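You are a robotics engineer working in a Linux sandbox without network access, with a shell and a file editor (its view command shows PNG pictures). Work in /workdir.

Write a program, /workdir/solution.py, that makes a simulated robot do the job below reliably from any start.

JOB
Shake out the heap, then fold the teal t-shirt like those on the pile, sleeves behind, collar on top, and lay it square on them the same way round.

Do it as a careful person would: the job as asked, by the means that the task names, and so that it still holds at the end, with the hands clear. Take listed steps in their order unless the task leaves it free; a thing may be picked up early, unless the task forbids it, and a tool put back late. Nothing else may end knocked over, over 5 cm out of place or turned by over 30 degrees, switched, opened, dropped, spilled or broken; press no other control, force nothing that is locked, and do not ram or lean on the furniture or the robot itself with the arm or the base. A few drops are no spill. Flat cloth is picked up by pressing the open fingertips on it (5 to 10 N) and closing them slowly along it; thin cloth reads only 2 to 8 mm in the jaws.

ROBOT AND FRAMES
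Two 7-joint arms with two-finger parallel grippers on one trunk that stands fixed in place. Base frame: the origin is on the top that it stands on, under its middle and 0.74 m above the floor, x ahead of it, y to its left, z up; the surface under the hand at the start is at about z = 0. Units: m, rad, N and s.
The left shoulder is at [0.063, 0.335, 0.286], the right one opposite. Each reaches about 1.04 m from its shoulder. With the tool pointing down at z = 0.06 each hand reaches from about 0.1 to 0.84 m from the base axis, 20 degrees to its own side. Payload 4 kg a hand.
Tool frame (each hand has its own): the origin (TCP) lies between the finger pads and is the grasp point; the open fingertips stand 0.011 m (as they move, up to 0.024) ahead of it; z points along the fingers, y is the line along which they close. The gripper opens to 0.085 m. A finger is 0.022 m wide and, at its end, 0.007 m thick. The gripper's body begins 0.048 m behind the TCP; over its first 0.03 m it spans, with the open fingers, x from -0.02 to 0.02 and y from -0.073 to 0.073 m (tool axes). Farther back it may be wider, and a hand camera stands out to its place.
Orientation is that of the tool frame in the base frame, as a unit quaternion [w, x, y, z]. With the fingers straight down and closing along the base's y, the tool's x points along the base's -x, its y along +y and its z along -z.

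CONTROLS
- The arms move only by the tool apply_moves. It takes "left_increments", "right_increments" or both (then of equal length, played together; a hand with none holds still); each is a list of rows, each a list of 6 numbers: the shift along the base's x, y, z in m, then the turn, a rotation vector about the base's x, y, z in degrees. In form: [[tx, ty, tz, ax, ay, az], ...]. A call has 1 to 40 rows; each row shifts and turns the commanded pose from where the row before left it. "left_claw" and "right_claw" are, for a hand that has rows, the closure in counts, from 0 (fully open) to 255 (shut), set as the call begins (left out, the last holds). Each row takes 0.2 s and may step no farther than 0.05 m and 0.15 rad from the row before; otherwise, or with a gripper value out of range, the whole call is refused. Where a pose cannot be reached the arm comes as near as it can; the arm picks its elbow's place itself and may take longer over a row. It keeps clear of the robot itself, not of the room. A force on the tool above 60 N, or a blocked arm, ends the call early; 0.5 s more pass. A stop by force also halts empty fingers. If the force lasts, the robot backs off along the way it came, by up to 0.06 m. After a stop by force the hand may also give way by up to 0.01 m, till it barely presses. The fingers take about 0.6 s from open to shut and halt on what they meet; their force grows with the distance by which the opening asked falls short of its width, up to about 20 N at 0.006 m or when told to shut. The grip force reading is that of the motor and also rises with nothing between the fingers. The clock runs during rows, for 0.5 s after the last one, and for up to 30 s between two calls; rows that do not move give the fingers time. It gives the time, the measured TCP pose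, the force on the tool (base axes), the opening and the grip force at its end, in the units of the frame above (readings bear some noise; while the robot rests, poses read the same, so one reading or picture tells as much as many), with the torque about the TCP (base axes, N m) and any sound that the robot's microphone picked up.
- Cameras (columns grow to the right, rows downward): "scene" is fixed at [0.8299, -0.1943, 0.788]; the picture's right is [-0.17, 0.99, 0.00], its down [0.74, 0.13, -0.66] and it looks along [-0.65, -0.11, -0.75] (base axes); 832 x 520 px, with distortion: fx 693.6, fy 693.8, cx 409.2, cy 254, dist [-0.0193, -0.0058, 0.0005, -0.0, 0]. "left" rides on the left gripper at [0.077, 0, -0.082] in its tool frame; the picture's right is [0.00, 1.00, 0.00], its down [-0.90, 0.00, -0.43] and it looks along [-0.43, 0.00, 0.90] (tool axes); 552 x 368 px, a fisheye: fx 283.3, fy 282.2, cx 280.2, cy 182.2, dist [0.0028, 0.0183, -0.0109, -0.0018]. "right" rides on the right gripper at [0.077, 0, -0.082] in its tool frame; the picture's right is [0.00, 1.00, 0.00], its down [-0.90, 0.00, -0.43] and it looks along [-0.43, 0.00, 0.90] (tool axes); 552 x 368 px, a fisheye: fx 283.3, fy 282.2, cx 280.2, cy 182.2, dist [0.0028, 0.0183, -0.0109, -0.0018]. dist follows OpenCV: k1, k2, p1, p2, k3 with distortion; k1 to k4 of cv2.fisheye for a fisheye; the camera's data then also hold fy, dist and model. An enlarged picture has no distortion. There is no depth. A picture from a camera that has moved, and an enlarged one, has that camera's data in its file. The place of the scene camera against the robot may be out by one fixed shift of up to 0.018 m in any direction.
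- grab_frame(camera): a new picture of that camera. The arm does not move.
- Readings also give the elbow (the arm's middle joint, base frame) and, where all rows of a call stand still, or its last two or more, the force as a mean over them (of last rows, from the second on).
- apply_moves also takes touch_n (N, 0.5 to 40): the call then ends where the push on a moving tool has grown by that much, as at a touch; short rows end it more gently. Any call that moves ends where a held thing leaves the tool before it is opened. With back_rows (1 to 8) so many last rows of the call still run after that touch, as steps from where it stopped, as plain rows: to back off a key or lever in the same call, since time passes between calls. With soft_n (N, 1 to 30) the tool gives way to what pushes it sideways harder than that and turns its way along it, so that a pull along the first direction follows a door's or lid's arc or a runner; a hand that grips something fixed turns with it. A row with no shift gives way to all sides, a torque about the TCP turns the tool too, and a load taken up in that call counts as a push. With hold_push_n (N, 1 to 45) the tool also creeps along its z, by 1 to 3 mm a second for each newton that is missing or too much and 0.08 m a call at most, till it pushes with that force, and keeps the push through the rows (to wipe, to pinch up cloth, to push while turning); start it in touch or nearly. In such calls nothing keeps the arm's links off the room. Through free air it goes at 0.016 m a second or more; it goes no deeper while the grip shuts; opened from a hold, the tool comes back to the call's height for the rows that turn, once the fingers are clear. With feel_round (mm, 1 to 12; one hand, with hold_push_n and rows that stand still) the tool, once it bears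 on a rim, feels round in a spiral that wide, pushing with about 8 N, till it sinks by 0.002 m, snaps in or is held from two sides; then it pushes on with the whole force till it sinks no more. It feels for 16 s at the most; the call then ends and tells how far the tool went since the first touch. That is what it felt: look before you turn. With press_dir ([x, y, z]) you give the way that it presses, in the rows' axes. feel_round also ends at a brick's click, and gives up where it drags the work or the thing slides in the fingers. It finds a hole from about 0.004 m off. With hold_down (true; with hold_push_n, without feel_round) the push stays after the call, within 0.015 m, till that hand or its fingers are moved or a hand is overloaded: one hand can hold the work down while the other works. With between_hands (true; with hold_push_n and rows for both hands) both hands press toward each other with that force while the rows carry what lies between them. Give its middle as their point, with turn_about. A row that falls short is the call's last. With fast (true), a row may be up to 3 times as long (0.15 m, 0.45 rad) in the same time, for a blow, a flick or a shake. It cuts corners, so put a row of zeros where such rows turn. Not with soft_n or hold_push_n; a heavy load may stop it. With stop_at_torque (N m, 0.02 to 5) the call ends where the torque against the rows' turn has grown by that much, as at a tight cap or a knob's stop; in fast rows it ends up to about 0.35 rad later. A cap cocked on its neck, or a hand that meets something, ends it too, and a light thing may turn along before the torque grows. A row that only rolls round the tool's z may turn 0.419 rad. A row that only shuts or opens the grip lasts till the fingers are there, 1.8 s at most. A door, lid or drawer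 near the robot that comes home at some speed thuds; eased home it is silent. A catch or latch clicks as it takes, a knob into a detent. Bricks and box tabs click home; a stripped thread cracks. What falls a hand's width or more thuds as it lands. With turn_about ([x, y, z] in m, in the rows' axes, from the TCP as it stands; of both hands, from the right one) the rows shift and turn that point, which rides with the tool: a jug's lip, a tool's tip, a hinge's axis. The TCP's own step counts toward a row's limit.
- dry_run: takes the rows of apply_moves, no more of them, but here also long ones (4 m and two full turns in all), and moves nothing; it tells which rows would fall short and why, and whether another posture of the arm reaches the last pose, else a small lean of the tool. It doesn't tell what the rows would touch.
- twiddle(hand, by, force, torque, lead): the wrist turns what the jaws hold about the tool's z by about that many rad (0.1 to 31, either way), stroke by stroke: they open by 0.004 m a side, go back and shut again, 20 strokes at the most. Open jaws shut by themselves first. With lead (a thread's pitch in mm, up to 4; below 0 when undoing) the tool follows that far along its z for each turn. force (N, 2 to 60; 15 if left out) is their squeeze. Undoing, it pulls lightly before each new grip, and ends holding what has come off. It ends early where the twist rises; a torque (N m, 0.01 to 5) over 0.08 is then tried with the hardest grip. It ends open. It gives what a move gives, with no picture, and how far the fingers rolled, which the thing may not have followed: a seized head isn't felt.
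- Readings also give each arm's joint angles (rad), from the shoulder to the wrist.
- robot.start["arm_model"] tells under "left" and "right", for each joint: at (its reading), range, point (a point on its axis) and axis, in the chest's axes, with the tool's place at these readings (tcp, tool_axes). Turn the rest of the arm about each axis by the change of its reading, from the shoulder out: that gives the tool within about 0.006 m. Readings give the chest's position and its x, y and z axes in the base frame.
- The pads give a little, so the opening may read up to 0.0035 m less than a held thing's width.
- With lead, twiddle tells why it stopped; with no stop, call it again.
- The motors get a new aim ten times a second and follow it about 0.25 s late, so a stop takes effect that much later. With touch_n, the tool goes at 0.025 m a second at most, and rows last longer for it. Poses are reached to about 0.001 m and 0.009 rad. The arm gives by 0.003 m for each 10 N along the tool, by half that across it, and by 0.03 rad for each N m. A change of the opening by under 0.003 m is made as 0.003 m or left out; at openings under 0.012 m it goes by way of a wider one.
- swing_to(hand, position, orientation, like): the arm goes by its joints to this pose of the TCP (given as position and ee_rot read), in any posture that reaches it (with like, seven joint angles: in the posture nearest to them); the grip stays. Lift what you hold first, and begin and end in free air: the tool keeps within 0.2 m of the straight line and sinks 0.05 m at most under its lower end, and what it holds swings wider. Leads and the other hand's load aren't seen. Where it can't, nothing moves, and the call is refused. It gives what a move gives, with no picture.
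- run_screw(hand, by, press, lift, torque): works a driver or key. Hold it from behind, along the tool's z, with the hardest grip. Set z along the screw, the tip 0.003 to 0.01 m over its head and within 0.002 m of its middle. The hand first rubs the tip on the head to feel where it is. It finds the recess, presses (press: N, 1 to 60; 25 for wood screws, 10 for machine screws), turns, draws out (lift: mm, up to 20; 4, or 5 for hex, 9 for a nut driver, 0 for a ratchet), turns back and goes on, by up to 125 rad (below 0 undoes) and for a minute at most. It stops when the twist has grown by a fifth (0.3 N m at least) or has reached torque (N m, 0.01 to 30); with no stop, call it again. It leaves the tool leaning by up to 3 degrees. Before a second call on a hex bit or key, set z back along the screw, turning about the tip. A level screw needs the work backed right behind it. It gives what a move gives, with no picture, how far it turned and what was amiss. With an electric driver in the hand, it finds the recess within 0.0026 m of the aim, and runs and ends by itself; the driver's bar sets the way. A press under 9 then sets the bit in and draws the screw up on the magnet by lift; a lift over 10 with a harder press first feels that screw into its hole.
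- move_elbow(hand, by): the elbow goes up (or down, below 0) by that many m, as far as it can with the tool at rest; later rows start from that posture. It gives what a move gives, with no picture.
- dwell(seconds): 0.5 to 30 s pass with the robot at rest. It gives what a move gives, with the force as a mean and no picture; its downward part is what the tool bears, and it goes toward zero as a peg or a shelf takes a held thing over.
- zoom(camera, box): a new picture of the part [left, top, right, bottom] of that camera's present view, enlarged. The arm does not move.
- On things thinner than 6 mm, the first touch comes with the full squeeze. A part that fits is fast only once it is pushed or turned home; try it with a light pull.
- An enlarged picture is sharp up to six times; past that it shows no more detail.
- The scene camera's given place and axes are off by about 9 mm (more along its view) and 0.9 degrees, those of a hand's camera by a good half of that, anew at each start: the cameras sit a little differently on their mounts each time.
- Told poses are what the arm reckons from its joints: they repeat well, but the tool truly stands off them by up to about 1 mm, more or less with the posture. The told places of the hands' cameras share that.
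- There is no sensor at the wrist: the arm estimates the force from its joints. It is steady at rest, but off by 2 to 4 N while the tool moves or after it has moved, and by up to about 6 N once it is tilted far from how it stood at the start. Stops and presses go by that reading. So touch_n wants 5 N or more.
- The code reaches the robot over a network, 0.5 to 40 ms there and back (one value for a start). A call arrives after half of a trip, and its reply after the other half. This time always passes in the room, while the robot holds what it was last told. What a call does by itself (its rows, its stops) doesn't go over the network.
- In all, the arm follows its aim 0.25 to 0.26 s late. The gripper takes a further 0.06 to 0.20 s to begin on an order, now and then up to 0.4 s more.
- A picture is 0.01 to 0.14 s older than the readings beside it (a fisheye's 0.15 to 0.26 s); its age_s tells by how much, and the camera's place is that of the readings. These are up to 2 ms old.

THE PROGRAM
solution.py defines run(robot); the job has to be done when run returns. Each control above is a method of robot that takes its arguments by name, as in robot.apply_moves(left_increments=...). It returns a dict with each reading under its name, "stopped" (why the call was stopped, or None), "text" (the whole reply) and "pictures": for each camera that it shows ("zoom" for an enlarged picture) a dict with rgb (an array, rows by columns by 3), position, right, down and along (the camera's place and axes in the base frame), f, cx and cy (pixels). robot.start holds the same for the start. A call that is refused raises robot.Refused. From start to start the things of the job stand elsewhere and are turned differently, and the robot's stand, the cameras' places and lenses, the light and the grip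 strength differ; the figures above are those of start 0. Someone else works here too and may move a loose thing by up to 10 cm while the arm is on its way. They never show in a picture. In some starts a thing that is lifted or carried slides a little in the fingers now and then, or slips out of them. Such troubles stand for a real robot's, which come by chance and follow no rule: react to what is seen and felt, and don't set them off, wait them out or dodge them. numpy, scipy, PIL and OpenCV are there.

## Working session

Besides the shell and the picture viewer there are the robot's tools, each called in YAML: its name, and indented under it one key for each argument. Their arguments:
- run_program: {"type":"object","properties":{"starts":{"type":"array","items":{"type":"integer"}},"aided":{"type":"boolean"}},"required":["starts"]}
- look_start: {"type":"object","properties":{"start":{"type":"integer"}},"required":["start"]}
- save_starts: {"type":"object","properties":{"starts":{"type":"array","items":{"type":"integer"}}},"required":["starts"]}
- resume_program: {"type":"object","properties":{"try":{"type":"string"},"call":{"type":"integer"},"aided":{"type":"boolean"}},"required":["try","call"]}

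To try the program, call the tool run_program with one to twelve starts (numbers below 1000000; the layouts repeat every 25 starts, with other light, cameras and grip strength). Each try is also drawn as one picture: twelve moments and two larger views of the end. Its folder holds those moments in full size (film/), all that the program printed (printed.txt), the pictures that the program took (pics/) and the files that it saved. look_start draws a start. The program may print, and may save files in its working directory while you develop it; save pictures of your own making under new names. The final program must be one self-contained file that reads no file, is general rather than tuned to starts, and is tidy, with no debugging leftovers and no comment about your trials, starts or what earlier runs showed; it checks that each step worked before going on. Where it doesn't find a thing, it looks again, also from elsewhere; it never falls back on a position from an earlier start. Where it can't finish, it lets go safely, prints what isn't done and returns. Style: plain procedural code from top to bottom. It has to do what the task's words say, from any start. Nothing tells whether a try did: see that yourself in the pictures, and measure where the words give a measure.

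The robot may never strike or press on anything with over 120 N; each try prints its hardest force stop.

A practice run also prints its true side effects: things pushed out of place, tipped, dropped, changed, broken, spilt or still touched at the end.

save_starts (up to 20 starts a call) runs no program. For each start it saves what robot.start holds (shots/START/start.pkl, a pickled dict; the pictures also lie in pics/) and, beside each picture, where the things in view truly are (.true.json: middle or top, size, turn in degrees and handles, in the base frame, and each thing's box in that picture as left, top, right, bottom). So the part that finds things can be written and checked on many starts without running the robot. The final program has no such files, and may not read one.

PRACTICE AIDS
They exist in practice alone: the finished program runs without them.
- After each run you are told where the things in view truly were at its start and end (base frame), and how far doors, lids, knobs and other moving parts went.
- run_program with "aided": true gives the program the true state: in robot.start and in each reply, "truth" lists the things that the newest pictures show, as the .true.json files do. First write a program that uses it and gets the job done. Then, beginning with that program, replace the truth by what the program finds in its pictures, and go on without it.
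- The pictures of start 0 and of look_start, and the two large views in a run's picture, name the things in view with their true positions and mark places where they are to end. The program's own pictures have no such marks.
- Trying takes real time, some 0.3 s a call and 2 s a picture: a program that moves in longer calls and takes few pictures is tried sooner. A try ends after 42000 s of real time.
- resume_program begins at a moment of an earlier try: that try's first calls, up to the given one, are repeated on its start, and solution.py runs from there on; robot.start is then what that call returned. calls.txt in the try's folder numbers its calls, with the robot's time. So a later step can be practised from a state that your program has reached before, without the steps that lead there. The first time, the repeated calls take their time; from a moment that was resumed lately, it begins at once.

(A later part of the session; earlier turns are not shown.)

```bash
cd /workdir/src; cat a_motion.py
```

```text
"""Shake out a heaped t-shirt, fold it like those on the pile and lay it square on them.

1. Find the pile, and use its print to true up the right hand's camera.
2. Lift the shirt by a tip, shake it, take its lowest corner too and draw it flat over the table's edge.
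3. Lift it by the shoulders and lay it front up with its lower half tucked under.
4. Lift it along one side fold and lay it on the pile so that both sides and sleeves come under it.
Every step is checked in a picture or in the fingers, and is done again where it failed.
"""
from contextlib import suppress

import cv2
import numpy as np
from scipy.ndimage import gaussian_filter1d
from scipy.optimize import least_squares, minimize
from scipy.spatial.transform import Rotation

HANDS = ("left", "right")
OTHER = {"left": "right", "right": "left"}
SIDE = {"left": 1, "right": -1}
OPEN = 0.085            # full opening of the jaws
TIP = 0.024             # shut fingertips ahead of the TCP
STEPS = 30              # steps of the job, repeats included, before it is given up
TRIES = 4               # pinches at one place before another is tried
HELD = 0.0012           # smallest opening that means cloth in the jaws

# Balls (x, y, z in the tool frame, radius) that cover a hand, and the radii of those along the arm.
HAND_BALLS = np.array([[0, 0, 0, .02], [0, .04, -.06, .025], [0, -.04, -.06, .025], [0, 0, -.11, .045],
                       [0, 0, -.16, .047], [0, 0, -.21, .047], [0, 0, -.26, .05], [.077, 0, -.09, .025],
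                       [.06, .025, -.15, .025], [.06, -.025, -.15, .025]])
RADII = np.r_[[0.05] * 3, [0.058] * 7, [0.052] * 5, HAND_BALLS[:, 3]]

# Balls (base frame) that cover the robot's mast, which leans backward, with its bracket and head.
MAST = np.vstack([np.linspace([-.022, 0, .13, .025], [-.155, 0, .68, .03], 10),
                  [[-.07, 0, .13, .025], [-.115, 0, .13, .025], [-.15, 0, .76, .04],
                   [-.115, .04, .83, .075], [-.115, -.04, .83, .075]]])

# Joint angles through which either arm swings its hand level over the mast's head, to work behind the trunk.
OVER_THE_TOP = np.array([[0.8, -0.1, 0, 1.1, 0, 1.1, 1.2], [0.6, -0.25, -0.3, 0.45, 0, 1.1, 0],
                         [0.45, -0.25, -1.3, 0.45, 0, 0.98, 0], [0.3, -0.22, -2.3, 0.45, 0, 0.9, 0],
                         [0.3, -0.45, -2.4, 1.35, -0.3, 1.45, 0]])

# The job is described in a work frame whose x runs along the pile's shirts, from the collar down. With the
# work ahead of the trunk that is the base frame; behind it, the frame is turned with the pile.
#   lead: the hand on the pile's side, which shakes the shirt     swivel: degrees by which the elbows stand out
#   rear: room behind the shoulders     parked: places out of the way (base frame)     scan: where to look for the pile
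#   over: bounds of the views from above     shake, landing: where the shirt is shaken and where its end comes down
#   laying: from where to where each hand lays the shirt down
AHEAD = {"lead": "left", "swivel": 0, "rear": 0.26, "parked": {"left": (0.44, 0.44), "right": (0.3, -0.72)},
         "scan": [0.1, -0.15, -0.4, 0.25], "over": ([0.28, -0.6], [0.46, 0]), "shake": (0.38, -0.25),
         "landing": (0.33, -0.47), "laying": {"left": [(0.33, -0.4), (0.38, -0.15)], "right": [(0.45, -0.6), (0.4, -0.17)]}}
BEHIND = {"lead": "right", "swivel": 30, "rear": 0.1, "parked": {"left": (-0.32, 0.36), "right": (-0.42, -0.42)},
          "scan": [0.25, 0.45, 0.12], "over": ([0.28, -0.1], [0.34, 0]), "shake": (0.44, -0.08),
          "landing": (0.68, -0.15), "laying": {"left": [(0.5, -0.37), (0.44, -0.1)], "right": [(0.45, -0.13), (0.18, -0.1)]}}
TRUNK_PLACE = (0.2, -0.4)

# The plan view into which all pictures are redrawn: rows run along x, columns along y.
CELL = 0.002
PLAN = np.stack(np.meshgrid(np.arange(-0.1, 0.75, CELL), np.arange(-0.9, 0.7, CELL), indexing="ij"), -1)

# The cut of a t-shirt.
SHIRT_LENGTH = 0.652    # collar tips to hem
SHIRT_WIDTH = 0.48
PRINT_DEPTH = 0.200     # collar tips to the middle of the chest print
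SHOULDER = 0.148        # collar tip to the place where a shoulder is held
SLEEVE = 0.32           # collar tip to the end of a sleeve
SLOPE = 23              # degrees by which a shoulder falls away from the collar
HALF_YOKE = np.array([[0.04, 0.014], [0.076, 0], [0.1, 0.017], [0.136, 0.032], [0.174, 0.047], [0.208, 0.062]])
EASE = 0.01             # a fresh, round fold comes out this much larger than a pressed one
SIDE_GAP = 0.06         # opening with which the side fold is pinched

rig = {}                # the robot, its last reply, its commanded poses and what has been measured


# ---------------------------------------------------------------- geometry

def unit(v):
    return v / (np.linalg.norm(v, axis=-1, keepdims=True) + 1e-12)


def turn(vector):
    return Rotation.from_rotvec(vector).as_matrix()


def turn_between(before, after):
    return Rotation.from_matrix(after @ before.T).as_rotvec()


def bearing(v):
    return np.degrees(np.arctan2(v[1], v[0]))


def axes(yaw):
    """Rows: the level direction with this bearing, and the one to its left."""
    c, s = np.cos(np.radians(yaw)), np.sin(np.radians(yaw))
    return np.array([[c, s], [-s, c]])


def near_angle(angle, wanted, period=360):
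    return angle - period * np.round((angle - wanted) / period)


def excess(v):
    return np.maximum(v, 0) ** 2


# ---------------------------------------------------------------- moving

def at(x, y, z, yaw, lean=0, firm=1, tilt=0):
    """A waypoint of the fingertips. yaw is the bearing of the hand's camera side, lean the wanted lean of
    the fingers toward it, tilt that to its right, and firm how strongly they are kept to the tilt."""
    return np.array([x, y, z, yaw, np.radians(lean), np.radians(tilt), 1 / min(firm, 3), 1 / firm])


def tool_axes(yaw, lean):
    """Tool orientations for yaws and leans (toward the camera side, and across it)."""
    c, s = np.cos(np.radians(yaw)), np.sin(np.radians(yaw))
    x, y = np.stack([c, s, 0 * c], -1), np.stack([s, -c, 0 * c], -1)
    tilt = lean[..., :1] * y - lean[..., 1:] * x
    return turn(tilt.reshape(-1, 3)).reshape(tilt.shape + (3,)) @ np.stack([x, y, np.cross(x, y)], -1)


def where(hand):
    """The commanded pose of a hand as a waypoint."""
    tcp, frame = rig["aim"][hand]
    normal = np.cross([0, 0, -1], frame[:, 2])
    tilt = unit(normal) * np.arctan2(np.linalg.norm(normal), -frame[2, 2])
    upright = turn(-tilt) @ frame
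    return np.r_[tcp + TIP * frame[:, 2], bearing(upright[:, 0]), tilt @ upright[:, 1], -tilt @ upright[:, 0], 1, 1]


def outward(hand, point):
    """The yaw at which an arm's wrist is untwisted over a point: about its bearing from the shoulder."""
    return bearing(np.asarray(point)[:2] - rig["shoulder"][hand][:2]) + SIDE[hand] * rig["swivel"]


def to_work(points):
    return np.array(points) @ rig["work"] + rig["origin"]


def set_work_frame(yaw, origin=(0, 0)):
    """Work in a frame turned by yaw from the base's, in which the base's origin is at this place."""
    rig.update(work=turn([0, 0, np.radians(yaw)]), origin=np.r_[origin, 0])
    start = rig["robot"].start
    for hand in HANDS:
        joints = np.array(start["arm_model"][hand]["point"]) + start["chest position"]
        rig["shoulder"][hand] = to_work(np.r_[joints[0, :2], joints[1, 2]])
    read_aims()


def read_aims():
    for hand in HANDS:
        w, x, y, z = rig["reply"][hand + "_ee_rot"]
        frame = Rotation.from_quat([x, y, z, w]).as_matrix()
        rig["aim"][hand] = to_work(rig["reply"][hand + "_position"]), rig["work"].T @ frame


def arm_balls(hand, tips, frames):
    """Centres of balls along an arm in its plain posture, and how far the poses strain its joints."""
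    upper, fore, palm = rig["links"]
    shoulder = rig["shoulder"][hand]
    tcp = tips - TIP * frames[..., 2]
    wrist = tcp - palm * frames[..., 2]
    line = unit(wrist - shoulder)
    reach = np.linalg.norm(wrist - shoulder, axis=-1)
    cos = np.clip((upper ** 2 + reach ** 2 - fore ** 2) / (2 * upper * reach), -1, 0.999)[..., None]
    up, swivel = unit([0, 0, 1] - line * line[..., 2:]), np.radians(SIDE[hand] * rig["swivel"])
    elbow = shoulder + upper * (cos * line + np.sqrt(1 - cos ** 2) * (np.cos(swivel) * up + np.sin(swivel) * np.cross(line, up)))
    bend = np.arccos(np.clip((unit(wrist - elbow) * frames[..., 2]).sum(-1), -1, 1))
    strain = (excess(reach - (upper + fore - 0.02)) + excess(0.265 - reach) + 0.05 * excess(bend - 1.9)
              + 0.2 * excess(0.13 - reach * np.hypot(line[..., 0], line[..., 1])))
    foot = shoulder * [1, 1, 0] + np.outer([0.04, 0.12, 0.2], [0, 0, 1])
    balls = [np.broadcast_to(foot, wrist.shape[:-1] + (3, 3)),
             shoulder + np.linspace(0, 1, 7)[:, None] * (elbow - shoulder)[..., None, :],
             elbow[..., None, :] + np.linspace(0.2, 1, 5)[:, None] * (wrist - elbow)[..., None, :],
             tcp[..., None, :] + HAND_BALLS[:, :3] @ np.swapaxes(frames, -1, -2)]
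    return np.concatenate(balls, -2), strain


def crowding(path, leans):
    """For each step of a path: squared lack of reach, and of room between the arms, to the mast and behind."""
    balls, total, rear = [], 0, rig["shoulder"]["right"][0] - rig["rear"]
    for i, hand in enumerate(HANDS):
        p, strain = arm_balls(hand, path[:, i, :3], tool_axes(path[:, i, 3], leans[..., i, :]))
        own = np.linalg.norm(p[..., 15:, None, :] - p[..., None, :7, :], axis=-1) - RADII[15:, None] - RADII[:7]
        total = total + strain + excess(0.02 - own).sum((-1, -2))
        mast = np.linalg.norm(p[..., None, :] - to_work(MAST[:, :3]), axis=-1) - RADII[:, None] - MAST[:, 3]
        trunk = np.linalg.norm((p - to_work([-0.01, 0, 0]))[..., :2], axis=-1) - RADII
        total = total + excess(0.03 - mast).sum((-1, -2)) + excess(0.075 - trunk).sum(-1)
        total = total + excess(RADII + rear - p[..., 0]).sum(-1)
        balls.append(p)
    room = np.linalg.norm(balls[0][..., :, None, :] - balls[1][..., None, :, :], axis=-1) - RADII[:, None] - RADII
    return total + excess(0.035 - room).sum((-1, -2))


def plan(ways):
    """Tool poses along the waypoints, with the hands leant just enough to reach and to clear each other."""
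    count = max(len(way) for way in ways.values())
    corners = []
    for hand in HANDS:
        way = [where(hand)] + list(ways.get(hand, []))
        way = np.array(way + way[-1:] * (count + 1 - len(way)))
        way[0, 6:] = np.maximum(way[1, 6:], 0.2)
        way[:, 3] = [near_angle(point[3], outward(hand, point)) for point in way]
        corners.append(way)
    corners = np.stack(corners, 1)
    path = []
    for a, b in zip(corners, corners[1:]):
        steps = int(max(np.linalg.norm((b - a)[:, :3], axis=1).max() / 0.12, np.abs(b - a)[:, 3].max() / 60)) + 1
        path += [a + (b - a) * (k + 1) / steps for k in range(steps)]
    path = np.array(path)
    first = corners[0, :, 4:6]
    moving = np.array([[hand in ways] for hand in HANDS])
    probes = np.vstack([np.zeros(4), 1e-4 * np.eye(4)]).reshape(5, 1, 2, 2)

    def cost(tenths):
        leans = tenths.reshape(-1, 2, 2) / 10
        crowd = 2000 * crowding(path, leans + probes)
        change = np.diff(np.concatenate([first[None], leans]), axis=0)
        off = leans - path[..., 4:6]
        slope = ((crowd[1:] - crowd[0]).T / 1e-4).reshape(-1, 2, 2) + 2 * off / path[..., 6:] + 4 * change
        slope[:-1] -= 4 * change[1:]
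        total = crowd[0].sum() + (off ** 2 / path[..., 6:]).sum() + 2 * (change ** 2).sum()
        return total, (slope * moving).ravel() / 10

    guess = np.where(moving, (path[..., 4:6] + first) / 2, first)
    best = minimize(cost, 10 * guess.ravel(), jac=True, method="L-BFGS-B", options={"maxiter": 80, "ftol": 1e-5})
    leans = best.x.reshape(-1, 2, 2) / 10
    if crowding(path, leans).max() > 0.025 ** 2:
        raise RuntimeError("the arms have no room for a move")
    return {hand: [(tip - TIP * frame[:, 2], frame)
                   for tip, frame in zip(path[:, i, :3], tool_axes(path[:, i, 3], leans[:, i]))]
            for i, hand in enumerate(HANDS) if hand in ways}


def joint_signs(hand):
    return np.array([-SIDE[hand], 1, SIDE[hand], 1, SIDE[hand], 1, SIDE[hand]])


def plain_posture(hand, point):
    """Joint angles at a waypoint with the elbow up and nothing twisted; bent over backward behind the trunk."""
    frame = tool_axes(point[3], point[4:6])
    upper, fore = unit(np.diff(arm_balls(hand, point[:3], frame)[0][[3, 9, 14]], axis=0)) @ rig["work"].T
    hinge, elbow = unit(np.cross(upper, fore)), np.arccos(upper @ fore)
    upper_frame = np.array([np.cross(hinge, upper), hinge, upper]).T
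    wrist_turn = (upper_frame @ turn([0, elbow, 0])).T @ rig["work"] @ frame * [-1, -1, 1]
    shoulder, wrist = Rotation.from_matrix([upper_frame, wrist_turn]).as_euler("ZYZ")
    if rig["behind"] or abs(shoulder[2]) > np.pi / 2:
        shoulder = shoulder * [1, -1, 1] + [np.pi, 0, np.pi]
    if abs(wrist[0]) > 2:
        wrist = wrist * [1, -1, 1] + [np.pi, 0, np.pi]
    return near_angle(np.r_[shoulder, elbow, wrist], 0, 2 * np.pi) * joint_signs(hand)


def swing(hand, tcp, frame, joints):
    """Go to a pose by the joints, into the posture nearest to these joint angles."""
    quaternion = Rotation.from_matrix(rig["work"] @ frame).as_quat()
    rig["reply"] = rig["robot"].swing_to(hand=hand, position=(rig["work"] @ (tcp - rig["origin"])).tolist(),
                                         orientation=np.roll(quaternion, 1).tolist(), like=joints.tolist())
    rig["aim"][hand] = tcp, frame
    if rig["reply"]["stopped"]:
        read_aims()
        raise RuntimeError(rig["reply"]["stopped"])


def swing_to_point(hand, point):
    frame = tool_axes(point[3], point[4:6])
    swing(hand, point[:3] - TIP * frame[:, 2], frame, plain_posture(hand, point))


def swing_to_joints(hand, joints):
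    angles = joints * joint_signs(hand)
    upper = rig["work"].T @ Rotation.from_euler("ZYZ", angles[:3]).as_matrix()
    fore = upper @ turn([0, angles[3], 0])
    frame = fore @ Rotation.from_euler("ZYZ", angles[4:]).as_matrix() * [-1, -1, 1]
    swing(hand, rig["shoulder"][hand] + rig["links"] @ [upper[:, 2], fore[:, 2], frame[:, 2]], frame, joints)


def untwist(hands, most):
    """Elbows wander as the hands move: bring back those whose upper arm is twisted by more than most."""
    for hand in hands:
        twist = rig["reply"][hand + "_joint angles"][2] - plain_posture(hand, where(hand))[2]
        if abs(twist) > most and where(hand)[2] > 0.12:
            with suppress(rig["robot"].Refused):
                swing_to_point(hand, where(hand))


def play(rows, gaps=None, fast=False):
    """Send rows to the robot; gives how many of them were reached."""
    claws = {hand + "_claw": int(round(255 * (1 - gap / OPEN))) for hand, gap in (gaps or {}).items()}
    count = len(next(iter(rows.values())))
    for i in range(0, count, 40):
        part = {hand + "_increments": (np.reshape(own[i:i + 40], (-1, 3)) @ rig["work"].T).reshape(-1, 6).tolist()
                for hand, own in rows.items()}
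        reply = rig["reply"] = rig["robot"].apply_moves(**part, **claws, fast=fast)
        short = [int(reply[key].split()[1].strip(",")) for key in reply if "out of reach" in key]
        if reply["stopped"] or short:
            read_aims()
            if reply["stopped"]:
                raise RuntimeError(reply["stopped"])
            return i + min(short) - 1
    return count


def follow(poses, speed, gaps=None, tries=3):
    """Move the tools through poses together, at an even speed with a soft start and end."""
    poses = {hand: [rig["aim"][hand]] + way for hand, way in poses.items()}
    spin = min(max(3.5 * speed, 0.7), 1.8)
    spans = np.max([[max(np.linalg.norm(b[0] - a[0]) / speed, np.linalg.norm(turn_between(a[1], b[1])) / spin)
                     for a, b in zip(way, way[1:])] for way in poses.values()], axis=0) / 0.2 + 1e-6
    shares = np.ones(int(np.ceil(spans.sum())))
    if len(shares) > 3:
        shares = np.r_[0.5, shares[1:], 0.5]
    marks = np.interp(np.cumsum(shares) / shares.sum() * spans.sum(), np.r_[0, np.cumsum(spans)], range(len(spans) + 1))
    stations, rows = {}, {}
    for hand, way in poses.items():
        own = stations[hand] = way[:1]
        for mark in marks:
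            i = min(int(mark), len(spans) - 1)
            a, b = way[i:i + 2]
            own.append((a[0] + (mark - i) * (b[0] - a[0]), turn((mark - i) * turn_between(a[1], b[1])) @ a[1]))
        rows[hand] = [np.r_[b[0] - a[0], np.degrees(turn_between(a[1], b[1]))] for a, b in zip(own, own[1:])]
    size = np.array(list(rows.values()))
    fast = np.linalg.norm(size[..., :3], axis=-1).max() > 0.0499 or np.linalg.norm(size[..., 3:], axis=-1).max() > 8.5
    reached = play(rows, gaps, bool(fast))
    if reached == len(marks):
        rig["aim"].update({hand: way[-1] for hand, way in poses.items()})
    elif tries > 1:
        untwist(HANDS, 0)
        follow({hand: own[reached + 1:] for hand, own in stations.items()}, speed, gaps, tries - 1)
    else:
        raise RuntimeError("a hand fell short of its aim")


def move(ways, speed=0.45, gaps=None):
    if not all(holds(hand) for hand in HANDS):
        untwist(HANDS, 0.9)
    follow(plan(ways), speed, gaps)


def set_jaws(gaps):
    play({hand: [np.zeros(6)] for hand in gaps}, gaps)


def wait(seconds):
    rig["reply"] = rig["robot"].dwell(seconds=seconds)


def holds(hand):
    return HELD < rig["reply"][hand + "_finger_gap"] < 0.025


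def pinch(spots, gap, height=0.0):
    """Press the open fingertips on the cloth at each hand's (x, y, yaw), shut them slowly along it,
    and try the hold with a short lift."""
    def pressing(hand, opening, lift=0.0):
        frame = rig["aim"][hand][1]
        ahead = TIP - 0.013 * (max(opening - 0.008, 0) / 0.077) ** 2
        z = height + lift - 0.001 + 0.011 * abs(frame[2, 0]) + opening / 2 * abs(frame[2, 1])
        return [(np.r_[spots[hand][:2], z] - ahead * frame[:, 2], frame)]

    move({hand: [at(x, y, height + 0.13, yaw, firm=3)] for hand, (x, y, yaw) in spots.items()},
         gaps=dict.fromkeys(spots, gap))
    untwist(spots, 0.35)
    move({hand: [at(x, y, height + 0.06, yaw, firm=30), at(x, y, height + 0.012, yaw, firm=300)]
          for hand, (x, y, yaw) in spots.items()}, 0.2)
    follow({hand: pressing(hand, gap) for hand in spots}, 0.045)
    closing = [(opening, 0) for opening in np.linspace(gap, 0, round(gap / 0.015) + 1)[1:-1]]
    for opening, lift in closing + [(0.008, 0), (0, 0), (0, 0.004), (0, 0.05)]:
        with suppress(RuntimeError):    # cloth that gives way or slips ends a call; the opening tells which it was
            follow({hand: pressing(hand, opening, lift) for hand in spots}, 0.15, dict.fromkeys(spots, opening))
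    if not all(holds(hand) for hand in spots):
        follow({hand: pressing(hand, 0, 0.01) for hand in spots}, 0.15)
        let_go(spots)
        raise RuntimeError("the fingers got no hold")


def let_go(hands, gap=0.04):
    """Open the jaws and rise clear of the cloth."""
    set_jaws(dict.fromkeys(hands, gap))
    move({hand: [at(*where(hand)[:2], max(where(hand)[2], 0.15), where(hand)[3], firm=3)] for hand in hands}, 0.3)


def parked(hand):
    place = to_work([*rig["parked"][hand], 0.3])
    return at(*place, outward(hand, place))
```

```bash
cd /workdir/src; cat c_job.py
```

```text
# ---------------------------------------------------------------- looking about

def look_down(y, height=0.46, x=0.355):
    """A picture from the right hand, high over the table, with the left arm out of the way."""
    move({"left": [parked("left") if y > -0.25 else at(0.38, 0.1, 0.3, -45)],
          "right": [at(x, y, height, 0, lean=130 * abs(0.45 - x), firm=3)]}, 0.5, dict.fromkeys(HANDS, OPEN))
    return take_picture("right")


def look_beside(x, y):
    """The same from over a place beside the pile, or from as near to it as the hand can get."""
    x, y = np.clip((x, y), *rig["over"])
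    return look_down(y, x=x)


def measure_pile(height, x=0.355):
    """Measure the pile from straight above, looking along the table until it shows."""
    last = [rig["pile"]["middle"][1]] if "pile" in rig else []
    for y in last + rig["scan"]:
        pile = find_pile(look_down(y, 0.42, x), height)
        if pile and abs(pile["middle"][1] - y) > 0.05:
            pile = find_pile(look_down(min(pile["middle"][1], max(rig["scan"])), 0.42, x), height) or pile
        if pile:
            rig["pile"] = pile
            return
    raise RuntimeError("no pile of folded shirts is in sight")


def face_the_work():
    """Bring both arms to the side of the trunk where the work lies, and set the work frame."""
    if not rig["behind"]:
        swing_to_point("left", parked("left"))
        swing_to_point("right", at(0.4, -0.2, 0.4, 0))
        return
    set_work_frame(180)
    for hand in HANDS[::-1]:
        now = np.array(rig["reply"][hand + "_joint angles"])
        for joints in OVER_THE_TOP[np.abs(OVER_THE_TOP - now)[:, :4].sum(1).argmin():]:
            swing_to_joints(hand, np.r_[joints[:6], joints[6] * np.sign(now[6])])
    measure_pile(0.04, 0.48)
    pile = rig["pile"]
    set_work_frame(180 + pile["yaw"], TRUNK_PLACE)
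    pile["middle"] = axes(pile["yaw"]) @ pile["middle"] + TRUNK_PLACE


def survey():
    """Find the pile and its height, true up the right camera, and find the table's edge."""
    face_the_work()
    for _ in range(3):
        measure_pile(0.04)
        pictures = [take_picture("right")]
        for yaw, lean, back, z in ((-30, 0, -0.03, 0.16), (60, 45, 0.16, 0.2), (150, 15, 0.0, 0.38)):
            move({"right": [at(*(rig["pile"]["print"].mean(0) - back * axes(yaw)[0]), z, yaw, lean, 3)]})
            pictures.append(take_picture("right"))
        pictures.append(look_beside(0.355, -0.32))
        height = true_up_camera(pictures, 0.04)
        pile = height and find_pile(pictures[0], height)
        if pile:
            rig["pile"] = pile
            rig["edge"] = find_table_edge(pictures[-1])
            return
    raise RuntimeError("the views of the pile don't agree")


def see_shirt(picture):
    """Plan view and patch of the shirt beside the pile; the patch is None where there is none."""
    pile = find_pile(picture, rig["pile"]["top"])
    if pile and pile["width"] < rig["pile"]["width"] + 0.05:
        shift = (pile["print"] - rig["pile"]["print"]).mean(0)
        if 0.015 < np.linalg.norm(shift) < 0.15:
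            rig["pile"].update(middle=rig["pile"]["middle"] + shift, near=rig["pile"]["near"] + shift[1],
                               print=pile["print"])
    view = plan_view(picture, 0.004)
    patches = teal_patches(view, beside_pile())
    return view, patches[0] if patches else None


def look_at_heap():
    """A picture from right over the heap, where its height doesn't shift its outline."""
    picture = look_beside(0.355, -0.32)
    patch = see_shirt(picture)[1]
    if patch is not None:
        over = np.clip(0.85 * PLAN[patch > 0].mean(0) + 0.15 * where("right")[:2], *rig["over"])
        if np.linalg.norm(over - where("right")[:2]) > 0.043:
            return look_beside(*over)
    return picture


# ---------------------------------------------------------------- shaking out

def pick_up(x, y, yaw, height=0.0):
    """Take the shirt with the lead hand, or with the other where that doesn't reach."""
    beyond = y < -0.27 if rig["behind"] else y < -0.36
    hand = OTHER[rig["lead"]] if beyond else rig["lead"]
    from_mast, from_foot = (np.subtract((x, y), p[:2]) for p in (to_work([-0.1, 0, 0]), rig["shoulder"][hand]))
    if np.linalg.norm(from_mast) < 0.17:
        yaw = bearing(from_mast)
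    elif np.linalg.norm(from_foot) < 0.26:
        yaw = bearing(from_foot) + np.clip(near_angle(yaw - bearing(from_foot), 0, 180), -30, 30)
    else:
        yaw = near_angle(yaw, outward(hand, (x, y)), 180)
    move({hand: [at(x, y, 0.25, yaw)], OTHER[hand]: [parked(OTHER[hand])]}, 0.5)
    pinch({hand: (x, y, yaw)}, 0.075, height + 0.002)


def lay_down(hand):
    """Lay the shirt that a hand holds along the table with the held end last; gives where that lies."""
    start, end = np.array(rig["laying"][hand])
    x, y, z, yaw = where(hand)[:4]
    out, turned = start + [0.05, 0], outward(hand, start)
    move({hand: [at(x, y, max(z, 0.25), yaw), at(*out, max(z, 0.4), turned, 20), at(*out, 0.8, turned, 50),
                 at(*start, 0.95 * np.linalg.norm(end - start), turned)], OTHER[hand]: [parked(OTHER[hand])]}, 0.3)
    untwist([hand], 0.35)
    move({hand: [at(*end, 0.02, outward(hand, end))]}, 0.3)
    let_go([hand])
    return end


def shake():
    """Lift the shirt clear of the table with the lead hand, and shake it till it hangs out."""
    hand, top = rig["lead"], rig["shake"]
    x, y, z, yaw = where(hand)[:4]
    halfway = max((x + top[0]) / 2, top[0] - 0.1), max((y + top[1]) / 2, top[1] - 0.03)
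    move({hand: [at(x, max(y, halfway[1] - 0.05), max(z, 0.2), yaw), at(*halfway, max(z, 0.55), outward(hand, halfway)),
                 at(*top, 0.88, outward(hand, top), 70)], OTHER[hand]: [parked(OTHER[hand])]}, 0.35)
    jerk = np.array([0, 0, 0.1, 0, 0, 0])
    play({hand: [-jerk, 0 * jerk, jerk, 0 * jerk] * 3}, fast=True)


def take_lowest_corner():
    """Trail the hanging shirt on the table and pinch its end with the other hand; gives the free span."""
    hand, other, landing = rig["lead"], OTHER[rig["lead"]], np.array(rig["landing"])
    near = rig["pile"]["near"]
    hold, lean = ((0.29, near - 0.08), 10) if rig["behind"] else ((0.38, min(near - 0.03, -0.06)), 40)
    watching = at(0.62, -0.3, 0.28, -30, lean=-20) if rig["behind"] else at(0.38, hold[1] - 0.47, 0.28, -90, lean=-20)
    way, drag = unit(watching[:2] - hold), bearing(landing - hold)
    move({hand: [at(*landing, 0.8, outward(hand, landing), 75)]}, 0.3)
    untwist([hand], 0.5)
    for z, least in ((0.6, 0.11), (0.53, 0.13), (0.42, 0.15), (0.28, 0.11)):
        yaw = outward(hand, hold)
        move({hand: [at(*(landing + hold) / 2, z + 0.02, yaw, 40), at(*hold, z, yaw, lean)],
              other: [parked(other), watching]}, 0.24, {other: OPEN})
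        patches = teal_patches(plan_view(take_picture(other), 0.008), beside_pile() & (PLAN[..., 0] < rig["edge"] - 0.01))
        if not patches:
            continue
        rim = np.vstack([outline(patch) for patch in patches])
        tip = rim[np.argmax(rim @ way)]
        if (tip - hold) @ way > least:
            x, y, yaw = grip_on_tip(sum(patches), tip)
            yaw = drag + np.clip(near_angle(yaw - drag, 0, 180), 0 if rig["behind"] else -40, 40)
            pinch({other: (x, y, yaw)}, 0.065 if z > 0.5 else 0.045, 0.001)     # a narrow pinch takes less of a bundle
            return min(z + (tip - hold) @ axes(drag)[0] - 0.08, 0.72)
    raise RuntimeError("no end of the shirt trails on the table")


def spread_ahead(span):
    """Ways that lower the stretched shirt beyond the table's edge and draw it in flat."""
    edge = rig["edge"]
    left = min(rig["pile"]["near"] - 0.04, -0.1, span / 2 - 0.42)
    right = max(left - span, -0.82)
    path = [(edge - 0.07, 0.55), (edge + 0.11, 0.5), (edge + 0.11, 0.23), (edge - 0.07, 0.08)]
    ways = {}
    for hand, y, end in (("left", left, (0.14, left)), ("right", right, (0.05 + max(right + 0.72, 0), max(right, -0.735)))):
        now = where(hand)
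        first = at(0.43, (now[1] + y) / 2, max(now[2], 0.3), -80)
        ways[hand] = [first] + [at(x, y, z, -85) for x, z in path] + [at(end[0] + 0.03, y, 0.06, -85), at(*end, 0.02, -85)]
    return ways


def spread_behind(span):
    """Ways that lay the shoulders of the stretched shirt down from above, between the mast and the pile,
    and lead its hem round the foot of the left arm."""
    y = rig["pile"]["near"] - 0.085
    right = [(0.42, 0.6), (0.49, 0.56), (0.52, 0.52), (0.44, 0.41), (0.31, 0.24), (0.17, 0.12)] + [(0.04, 0.02)] * 2
    left = [at(*((x, y) + span * axes(-71)[0]), z, -10) for x, z in right[1:4]]
    round_foot = [(42, 0.47, 10), (88, 0.44, 30), (118, 0.33, 45), (140, 0.08, 50)]
    left += [at(*(rig["shoulder"]["left"][:2] + 0.2 * axes(angle)[0]), z, yaw) for angle, z, yaw in round_foot]
    return {"right": [at(x, y if x > 0.1 else max(y, -0.06), z, 100 - 100 * z, 30 * x) for x, z in right],
            "left": [at(0.58, -0.3, 0.3, -10)] + left}


def shake_out():
    """Shake the shirt that the lead hand holds, and spread it on the table by two opposite corners. Where it hangs
    too short to be held by a corner, it is left in the other hand instead. Gives whether it was spread."""
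    lead, other = rig["lead"], OTHER[rig["lead"]]
    shake()
    span = take_lowest_corner()
    if span < 0.56 or not holds(lead):
        a, b = where(lead), where(other)
        move({lead: [at(*a[:2], 0.1, a[3])], other: [at(*(a[:2] + 0.3 * unit(b[:2] - a[:2])), 0.15, b[3])]}, 0.25)
        let_go([lead])
        return False
    ways = spread_behind(span) if rig["behind"] else spread_ahead(span)
    move({hand: way[:3] for hand, way in ways.items()}, 0.3)
    move({hand: way[3:] for hand, way in ways.items()}, 0.245)
    let_go(HANDS, 0.05)
    return True


# ---------------------------------------------------------------- folding

def fold_in_half(shoulders, length, deeper):
    """Hang the shirt by its shoulders, lay its lower half down going out and the rest on it coming back.
    Where the table has no room for it, it is laid partly across the pile."""
    pile, behind = rig["pile"], rig["behind"]
    span = np.clip(np.linalg.norm(np.subtract(shoulders["left"], shoulders["right"])[:2]), 0.38, 0.42)
    side = {hand: SIDE[hand] * SIDE[rig["lead"]] for hand in HANDS}
    if behind:
        middle, fold, aside = pile["near"] + 0.06, pile["middle"][0] + pile["length"] / 2, 0
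        floor, flip = {"left": 0, "right": pile["top"]}, {"left": -1, "right": 1}
        hem, pull = {"left": (0.028, 0.03), "right": (0.02, pile["top"])}, {"left": 0.016, "right": 0}
    else:
        middle, fold, aside = np.clip(pile["near"] - 0.33, -0.47, -0.39), rig["edge"] - 0.028, 0.013
        floor, flip, hem, pull = (dict.fromkeys(HANDS, same) for same in (0, 1, (0.016, 0), 0))
    upper, lower = length - 0.052 - deeper, SHIRT_LENGTH - length
    y = {hand: middle + side[hand] * span / 2 for hand in HANDS}

    def hanging(hand, x, off, z):
        tilt = np.interp(x, (0.2, 0.57), (55, -15)) if behind and hand == "left" else -25
        return at(x, y[hand] + off, z, -90 * flip[hand], flip[hand] * side[hand] * SLOPE, 3, tilt * flip[hand])

    def over_hem(hand, *path):
        return [hanging(hand, x + hem[hand][0], off, z + hem[hand][1]) for x, off, z in path]

    def lying(*path):
        return {hand: [at(fold - upper - pull[hand] + x, y[hand], floor[hand] + z,
                          -90 * flip[hand] - side[hand] * (SLOPE + 20), firm=3, tilt=-22 * (flip[hand] > 0))
                       for x, z in path] for hand in HANDS}

    spots = {hand: (*spot[:2], spot[2] + 90 - 90 * flip[hand]) for hand, spot in shoulders.items()}
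    pinch(spots, 0.031 + deeper)
    raised = (0.42, -0.06, 0.64) if behind else (0.3, aside, 0.6)
    move({hand: [at(x, y0 + 0.08 * behind, 0.2, yaw)] + over_hem(hand, raised, (fold - lower - 0.04, aside, 0.63))
          for hand, (x, y0, yaw) in spots.items()}, 0.3)
    wait(1.5)
    move({hand: over_hem(hand, (fold - lower + 0.12, 0.7 * aside, 0.53))
          + [hanging(hand, fold + 0.03, 0, floor[hand] + upper + 0.03)] for hand in HANDS}, 0.2)
    move(lying((0.06, 0.06), (-0.006, 0.012)), 0.2)
    set_jaws(dict.fromkeys(HANDS, 0.035))
    move(lying((-0.015, 0.018), (-0.041, 0.02)), 0.08)
    let_go(HANDS, 0.035)


def fold_onto_pile(half):
    """Lift the shirt along the side fold that is next to the left arm, so that this side hangs behind it, and
    lay it on the pile: the other sleeve and side first, then the front over them."""
    pile, sign = rig["pile"], SIDE[rig["lead"]]
    side = (pile["width"] + EASE) / 2
    ridge = SIDE_GAP / 2
    front = 2 * side - ridge
    hem = SHIRT_LENGTH - half["length"] - 0.2 * sign * half["skew"]
    from_fold = {"left": -0.025, "right": 0.012 - min(hem, half["length"] - 0.04)}
    spots = {hand: (*(half["fold"] + np.array([from_fold[hand], sign * side]) @ axes(half["yaw"])), half["yaw"])
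             for hand in HANDS}
    pinch(spots, SIDE_GAP, 0.002)
    fold = (pile["length"] + half["length"]) / 4
    twist = {"left": 0, "right": 10 * sign}     # holds the overhanging collar out while it hangs
    middle = pile["middle"] + sign * (0.006 if rig["behind"] else 0.003) * axes(pile["yaw"])[1]

    def both(*path):
        return {hand: [at(*(middle + np.array([fold + from_fold[hand], sign * across]) @ axes(pile["yaw"])),
                          pile["top"] + z, pile["yaw"] + twist[hand] * (z > 0.1), firm=firm)
                       for across, z, firm in path] for hand in HANDS}

    ways = both((0.185 - side, front + 0.23, 1))
    move({hand: [at(x, y - sign * 0.05, 0.2, yaw + twist[hand]), at(x, y, 0.52, yaw + twist[hand])] + ways[hand]
          for hand, (x, y, yaw) in spots.items()}, 0.24)
    wait(1.5)
    move(both((0.08 - side, front + 0.12, 1), (-0.052 - side, front + 0.046, 1)), 0.18)
    move(both((-0.042 - side, front + 0.02, 1), (side - ridge - 0.052, 0.06, 3), (side - ridge + 0.003, 0.014, 30)), 0.18)
    set_jaws(dict.fromkeys(HANDS, 0.03))
    move(both((side + 0.01, 0.03, 3)), 0.1)
    let_go(HANDS, 0.03)


def lies_square():
    """Whether the pile, with the shirt on it, has kept its outline and shows the print in its place."""
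    pile = rig["pile"]
    now = find_pile(look_down(pile["middle"][1], 0.42), pile["top"] + 0.015)
    if now is None:
        return False
    shift = np.abs(axes(pile["yaw"]) @ (now["middle"] - pile["middle"]))
    overhang = shift + np.array([now["length"] - pile["length"], now["width"] - pile["width"]]) / 2
    return overhang.max() < 0.026 and np.abs(now["print"] - pile["print"]).max() < 0.025


def take_off_pile(tries):
    """Pinch the shirt where it lies on the pile, at another place each time."""
    pile = rig["pile"]
    place = np.array([(-0.145, 0.08), (0, 0), (0.09, 0.07), (0, -0.08)][tries % 4])
    pick_up(*(pile["middle"] + place @ axes(pile["yaw"])), pile["yaw"], pile["top"])


# ---------------------------------------------------------------- the job

def side_to_take(job, view, patch):
    """Toward which side to look for a tip to shake the shirt by. Held by the wearer's left sleeve, it spreads with
    the shoulders ready for both hands; where that sleeve isn't known, any corner leads to it in the end."""
    if job["state"] == "heap":
        return -0.03, 0.015
    if job["state"] == "halved":
        return 0, -0.3 if find_print(view, patch) is None else 0.3
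    sleeves = along_shoulders(view, patch, SLEEVE)
    if sleeves:
        return 3 * (sleeves[0][:2] - PLAN[patch > 0].mean(0))
    like_a_rope = patch.sum() * CELL ** 2 < 0.1
    return (-0.3, 0.3) if like_a_rope and job["spreads"] % 3 else (0.5, 0)     # the corner held, or the one that hung lowest


def next_step(job):
    """See how things stand and do the step that follows from it; gives True when the job is done."""
    lead, other = rig["lead"], OTHER[rig["lead"]]
    if holds(lead):
        job["state"] = "heap"
        if holds(other):
            let_go([other])
        if job["failures"] > 1:
            lay_down(lead)
        elif shake_out():
            job.update(state="spread", spreads=job["spreads"] + 1)
        return False
    if holds(other):
        job["state"] = "heap"
        pick_up(*lay_down(other), -90)
        return False

    picture = look_at_heap() if job["state"] == "heap" else look_beside(0.43, -0.39)
    view, patch = see_shirt(picture)
    if patch is None:
        job["searches"] += 1
        take_off_pile(job["searches"] - 1)
        return False

    length = rig["pile"]["length"] + EASE
    if job["state"] == "halved" and job["failures"] < TRIES:
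        half = find_overhang(picture) if rig["behind"] else find_half_fold(view, patch)
        if half and abs(half["length"] - length) < 0.02 and abs(half["skew"]) < 0.1:
            if not rig["behind"]:
                measure_pile(rig["pile"]["top"])
            fold_onto_pile(half)
            job["state"] = "heap"
            return lies_square()
    if job["state"] == "spread" and job["failures"] < TRIES:
        deeper = 0.006 * job["failures"]
        shoulders = find_shoulders(view, patch, deeper)
        if shoulders:
            fold_in_half(shoulders, length, deeper)
            job["state"] = "halved"
            return False

    tip = find_tip(patch, side_to_take(job, view, patch), job["missed"])
    if tip is None:
        raise RuntimeError("no part of the shirt lies within reach")
    job["missed"].append(tip)
    pick_up(*grip_on_tip(patch, tip))
    job["missed"].clear()
    return False


def stand_clear():
    """Put down on the table whatever is still held, and take both hands up and away."""
    troubles = RuntimeError, rig["robot"].Refused
    for hand in HANDS:
        with suppress(*troubles):
            if holds(hand):
                let_go([OTHER[hand]])
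                lay_down(hand)
    with suppress(*troubles):
        let_go(HANDS, OPEN)
    with suppress(*troubles):
        move({hand: [parked(hand)] for hand in HANDS})


def run(robot):
    arm = robot.start["arm_model"]["left"]
    chain = np.vstack([np.array(arm["point"])[1::2], arm["tcp"]])
    behind = work_is_behind(robot.start["pictures"]["scene"])
    rig.clear()
    rig.update(BEHIND if behind else AHEAD, behind=behind, robot=robot, reply=robot.start, aim={}, shoulder={},
               mount=dict.fromkeys(HANDS, np.zeros(6)), links=np.linalg.norm(np.diff(chain, axis=0), axis=1))
    set_work_frame(0)
    job = {"state": "heap", "spreads": 0, "searches": 0, "missed": [], "failures": 0, "knocks": 0}
    done = False
    for _ in range(STEPS):
        try:
            if "edge" not in rig:
                survey()
            done, job["failures"] = next_step(job), 0
        except (RuntimeError, robot.Refused) as trouble:
            print("A step failed:", trouble)
            job["failures"] += 1
            job["knocks"] += "force" in str(trouble)
        if done or job["failures"] >= 2 * TRIES or job["knocks"] > ("edge" in rig):
            break
    if "edge" in rig:
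        stand_clear()
    print("The shirt lies folded on the pile." if done else "Not done: the shirt does not lie neatly folded on the pile.")
```

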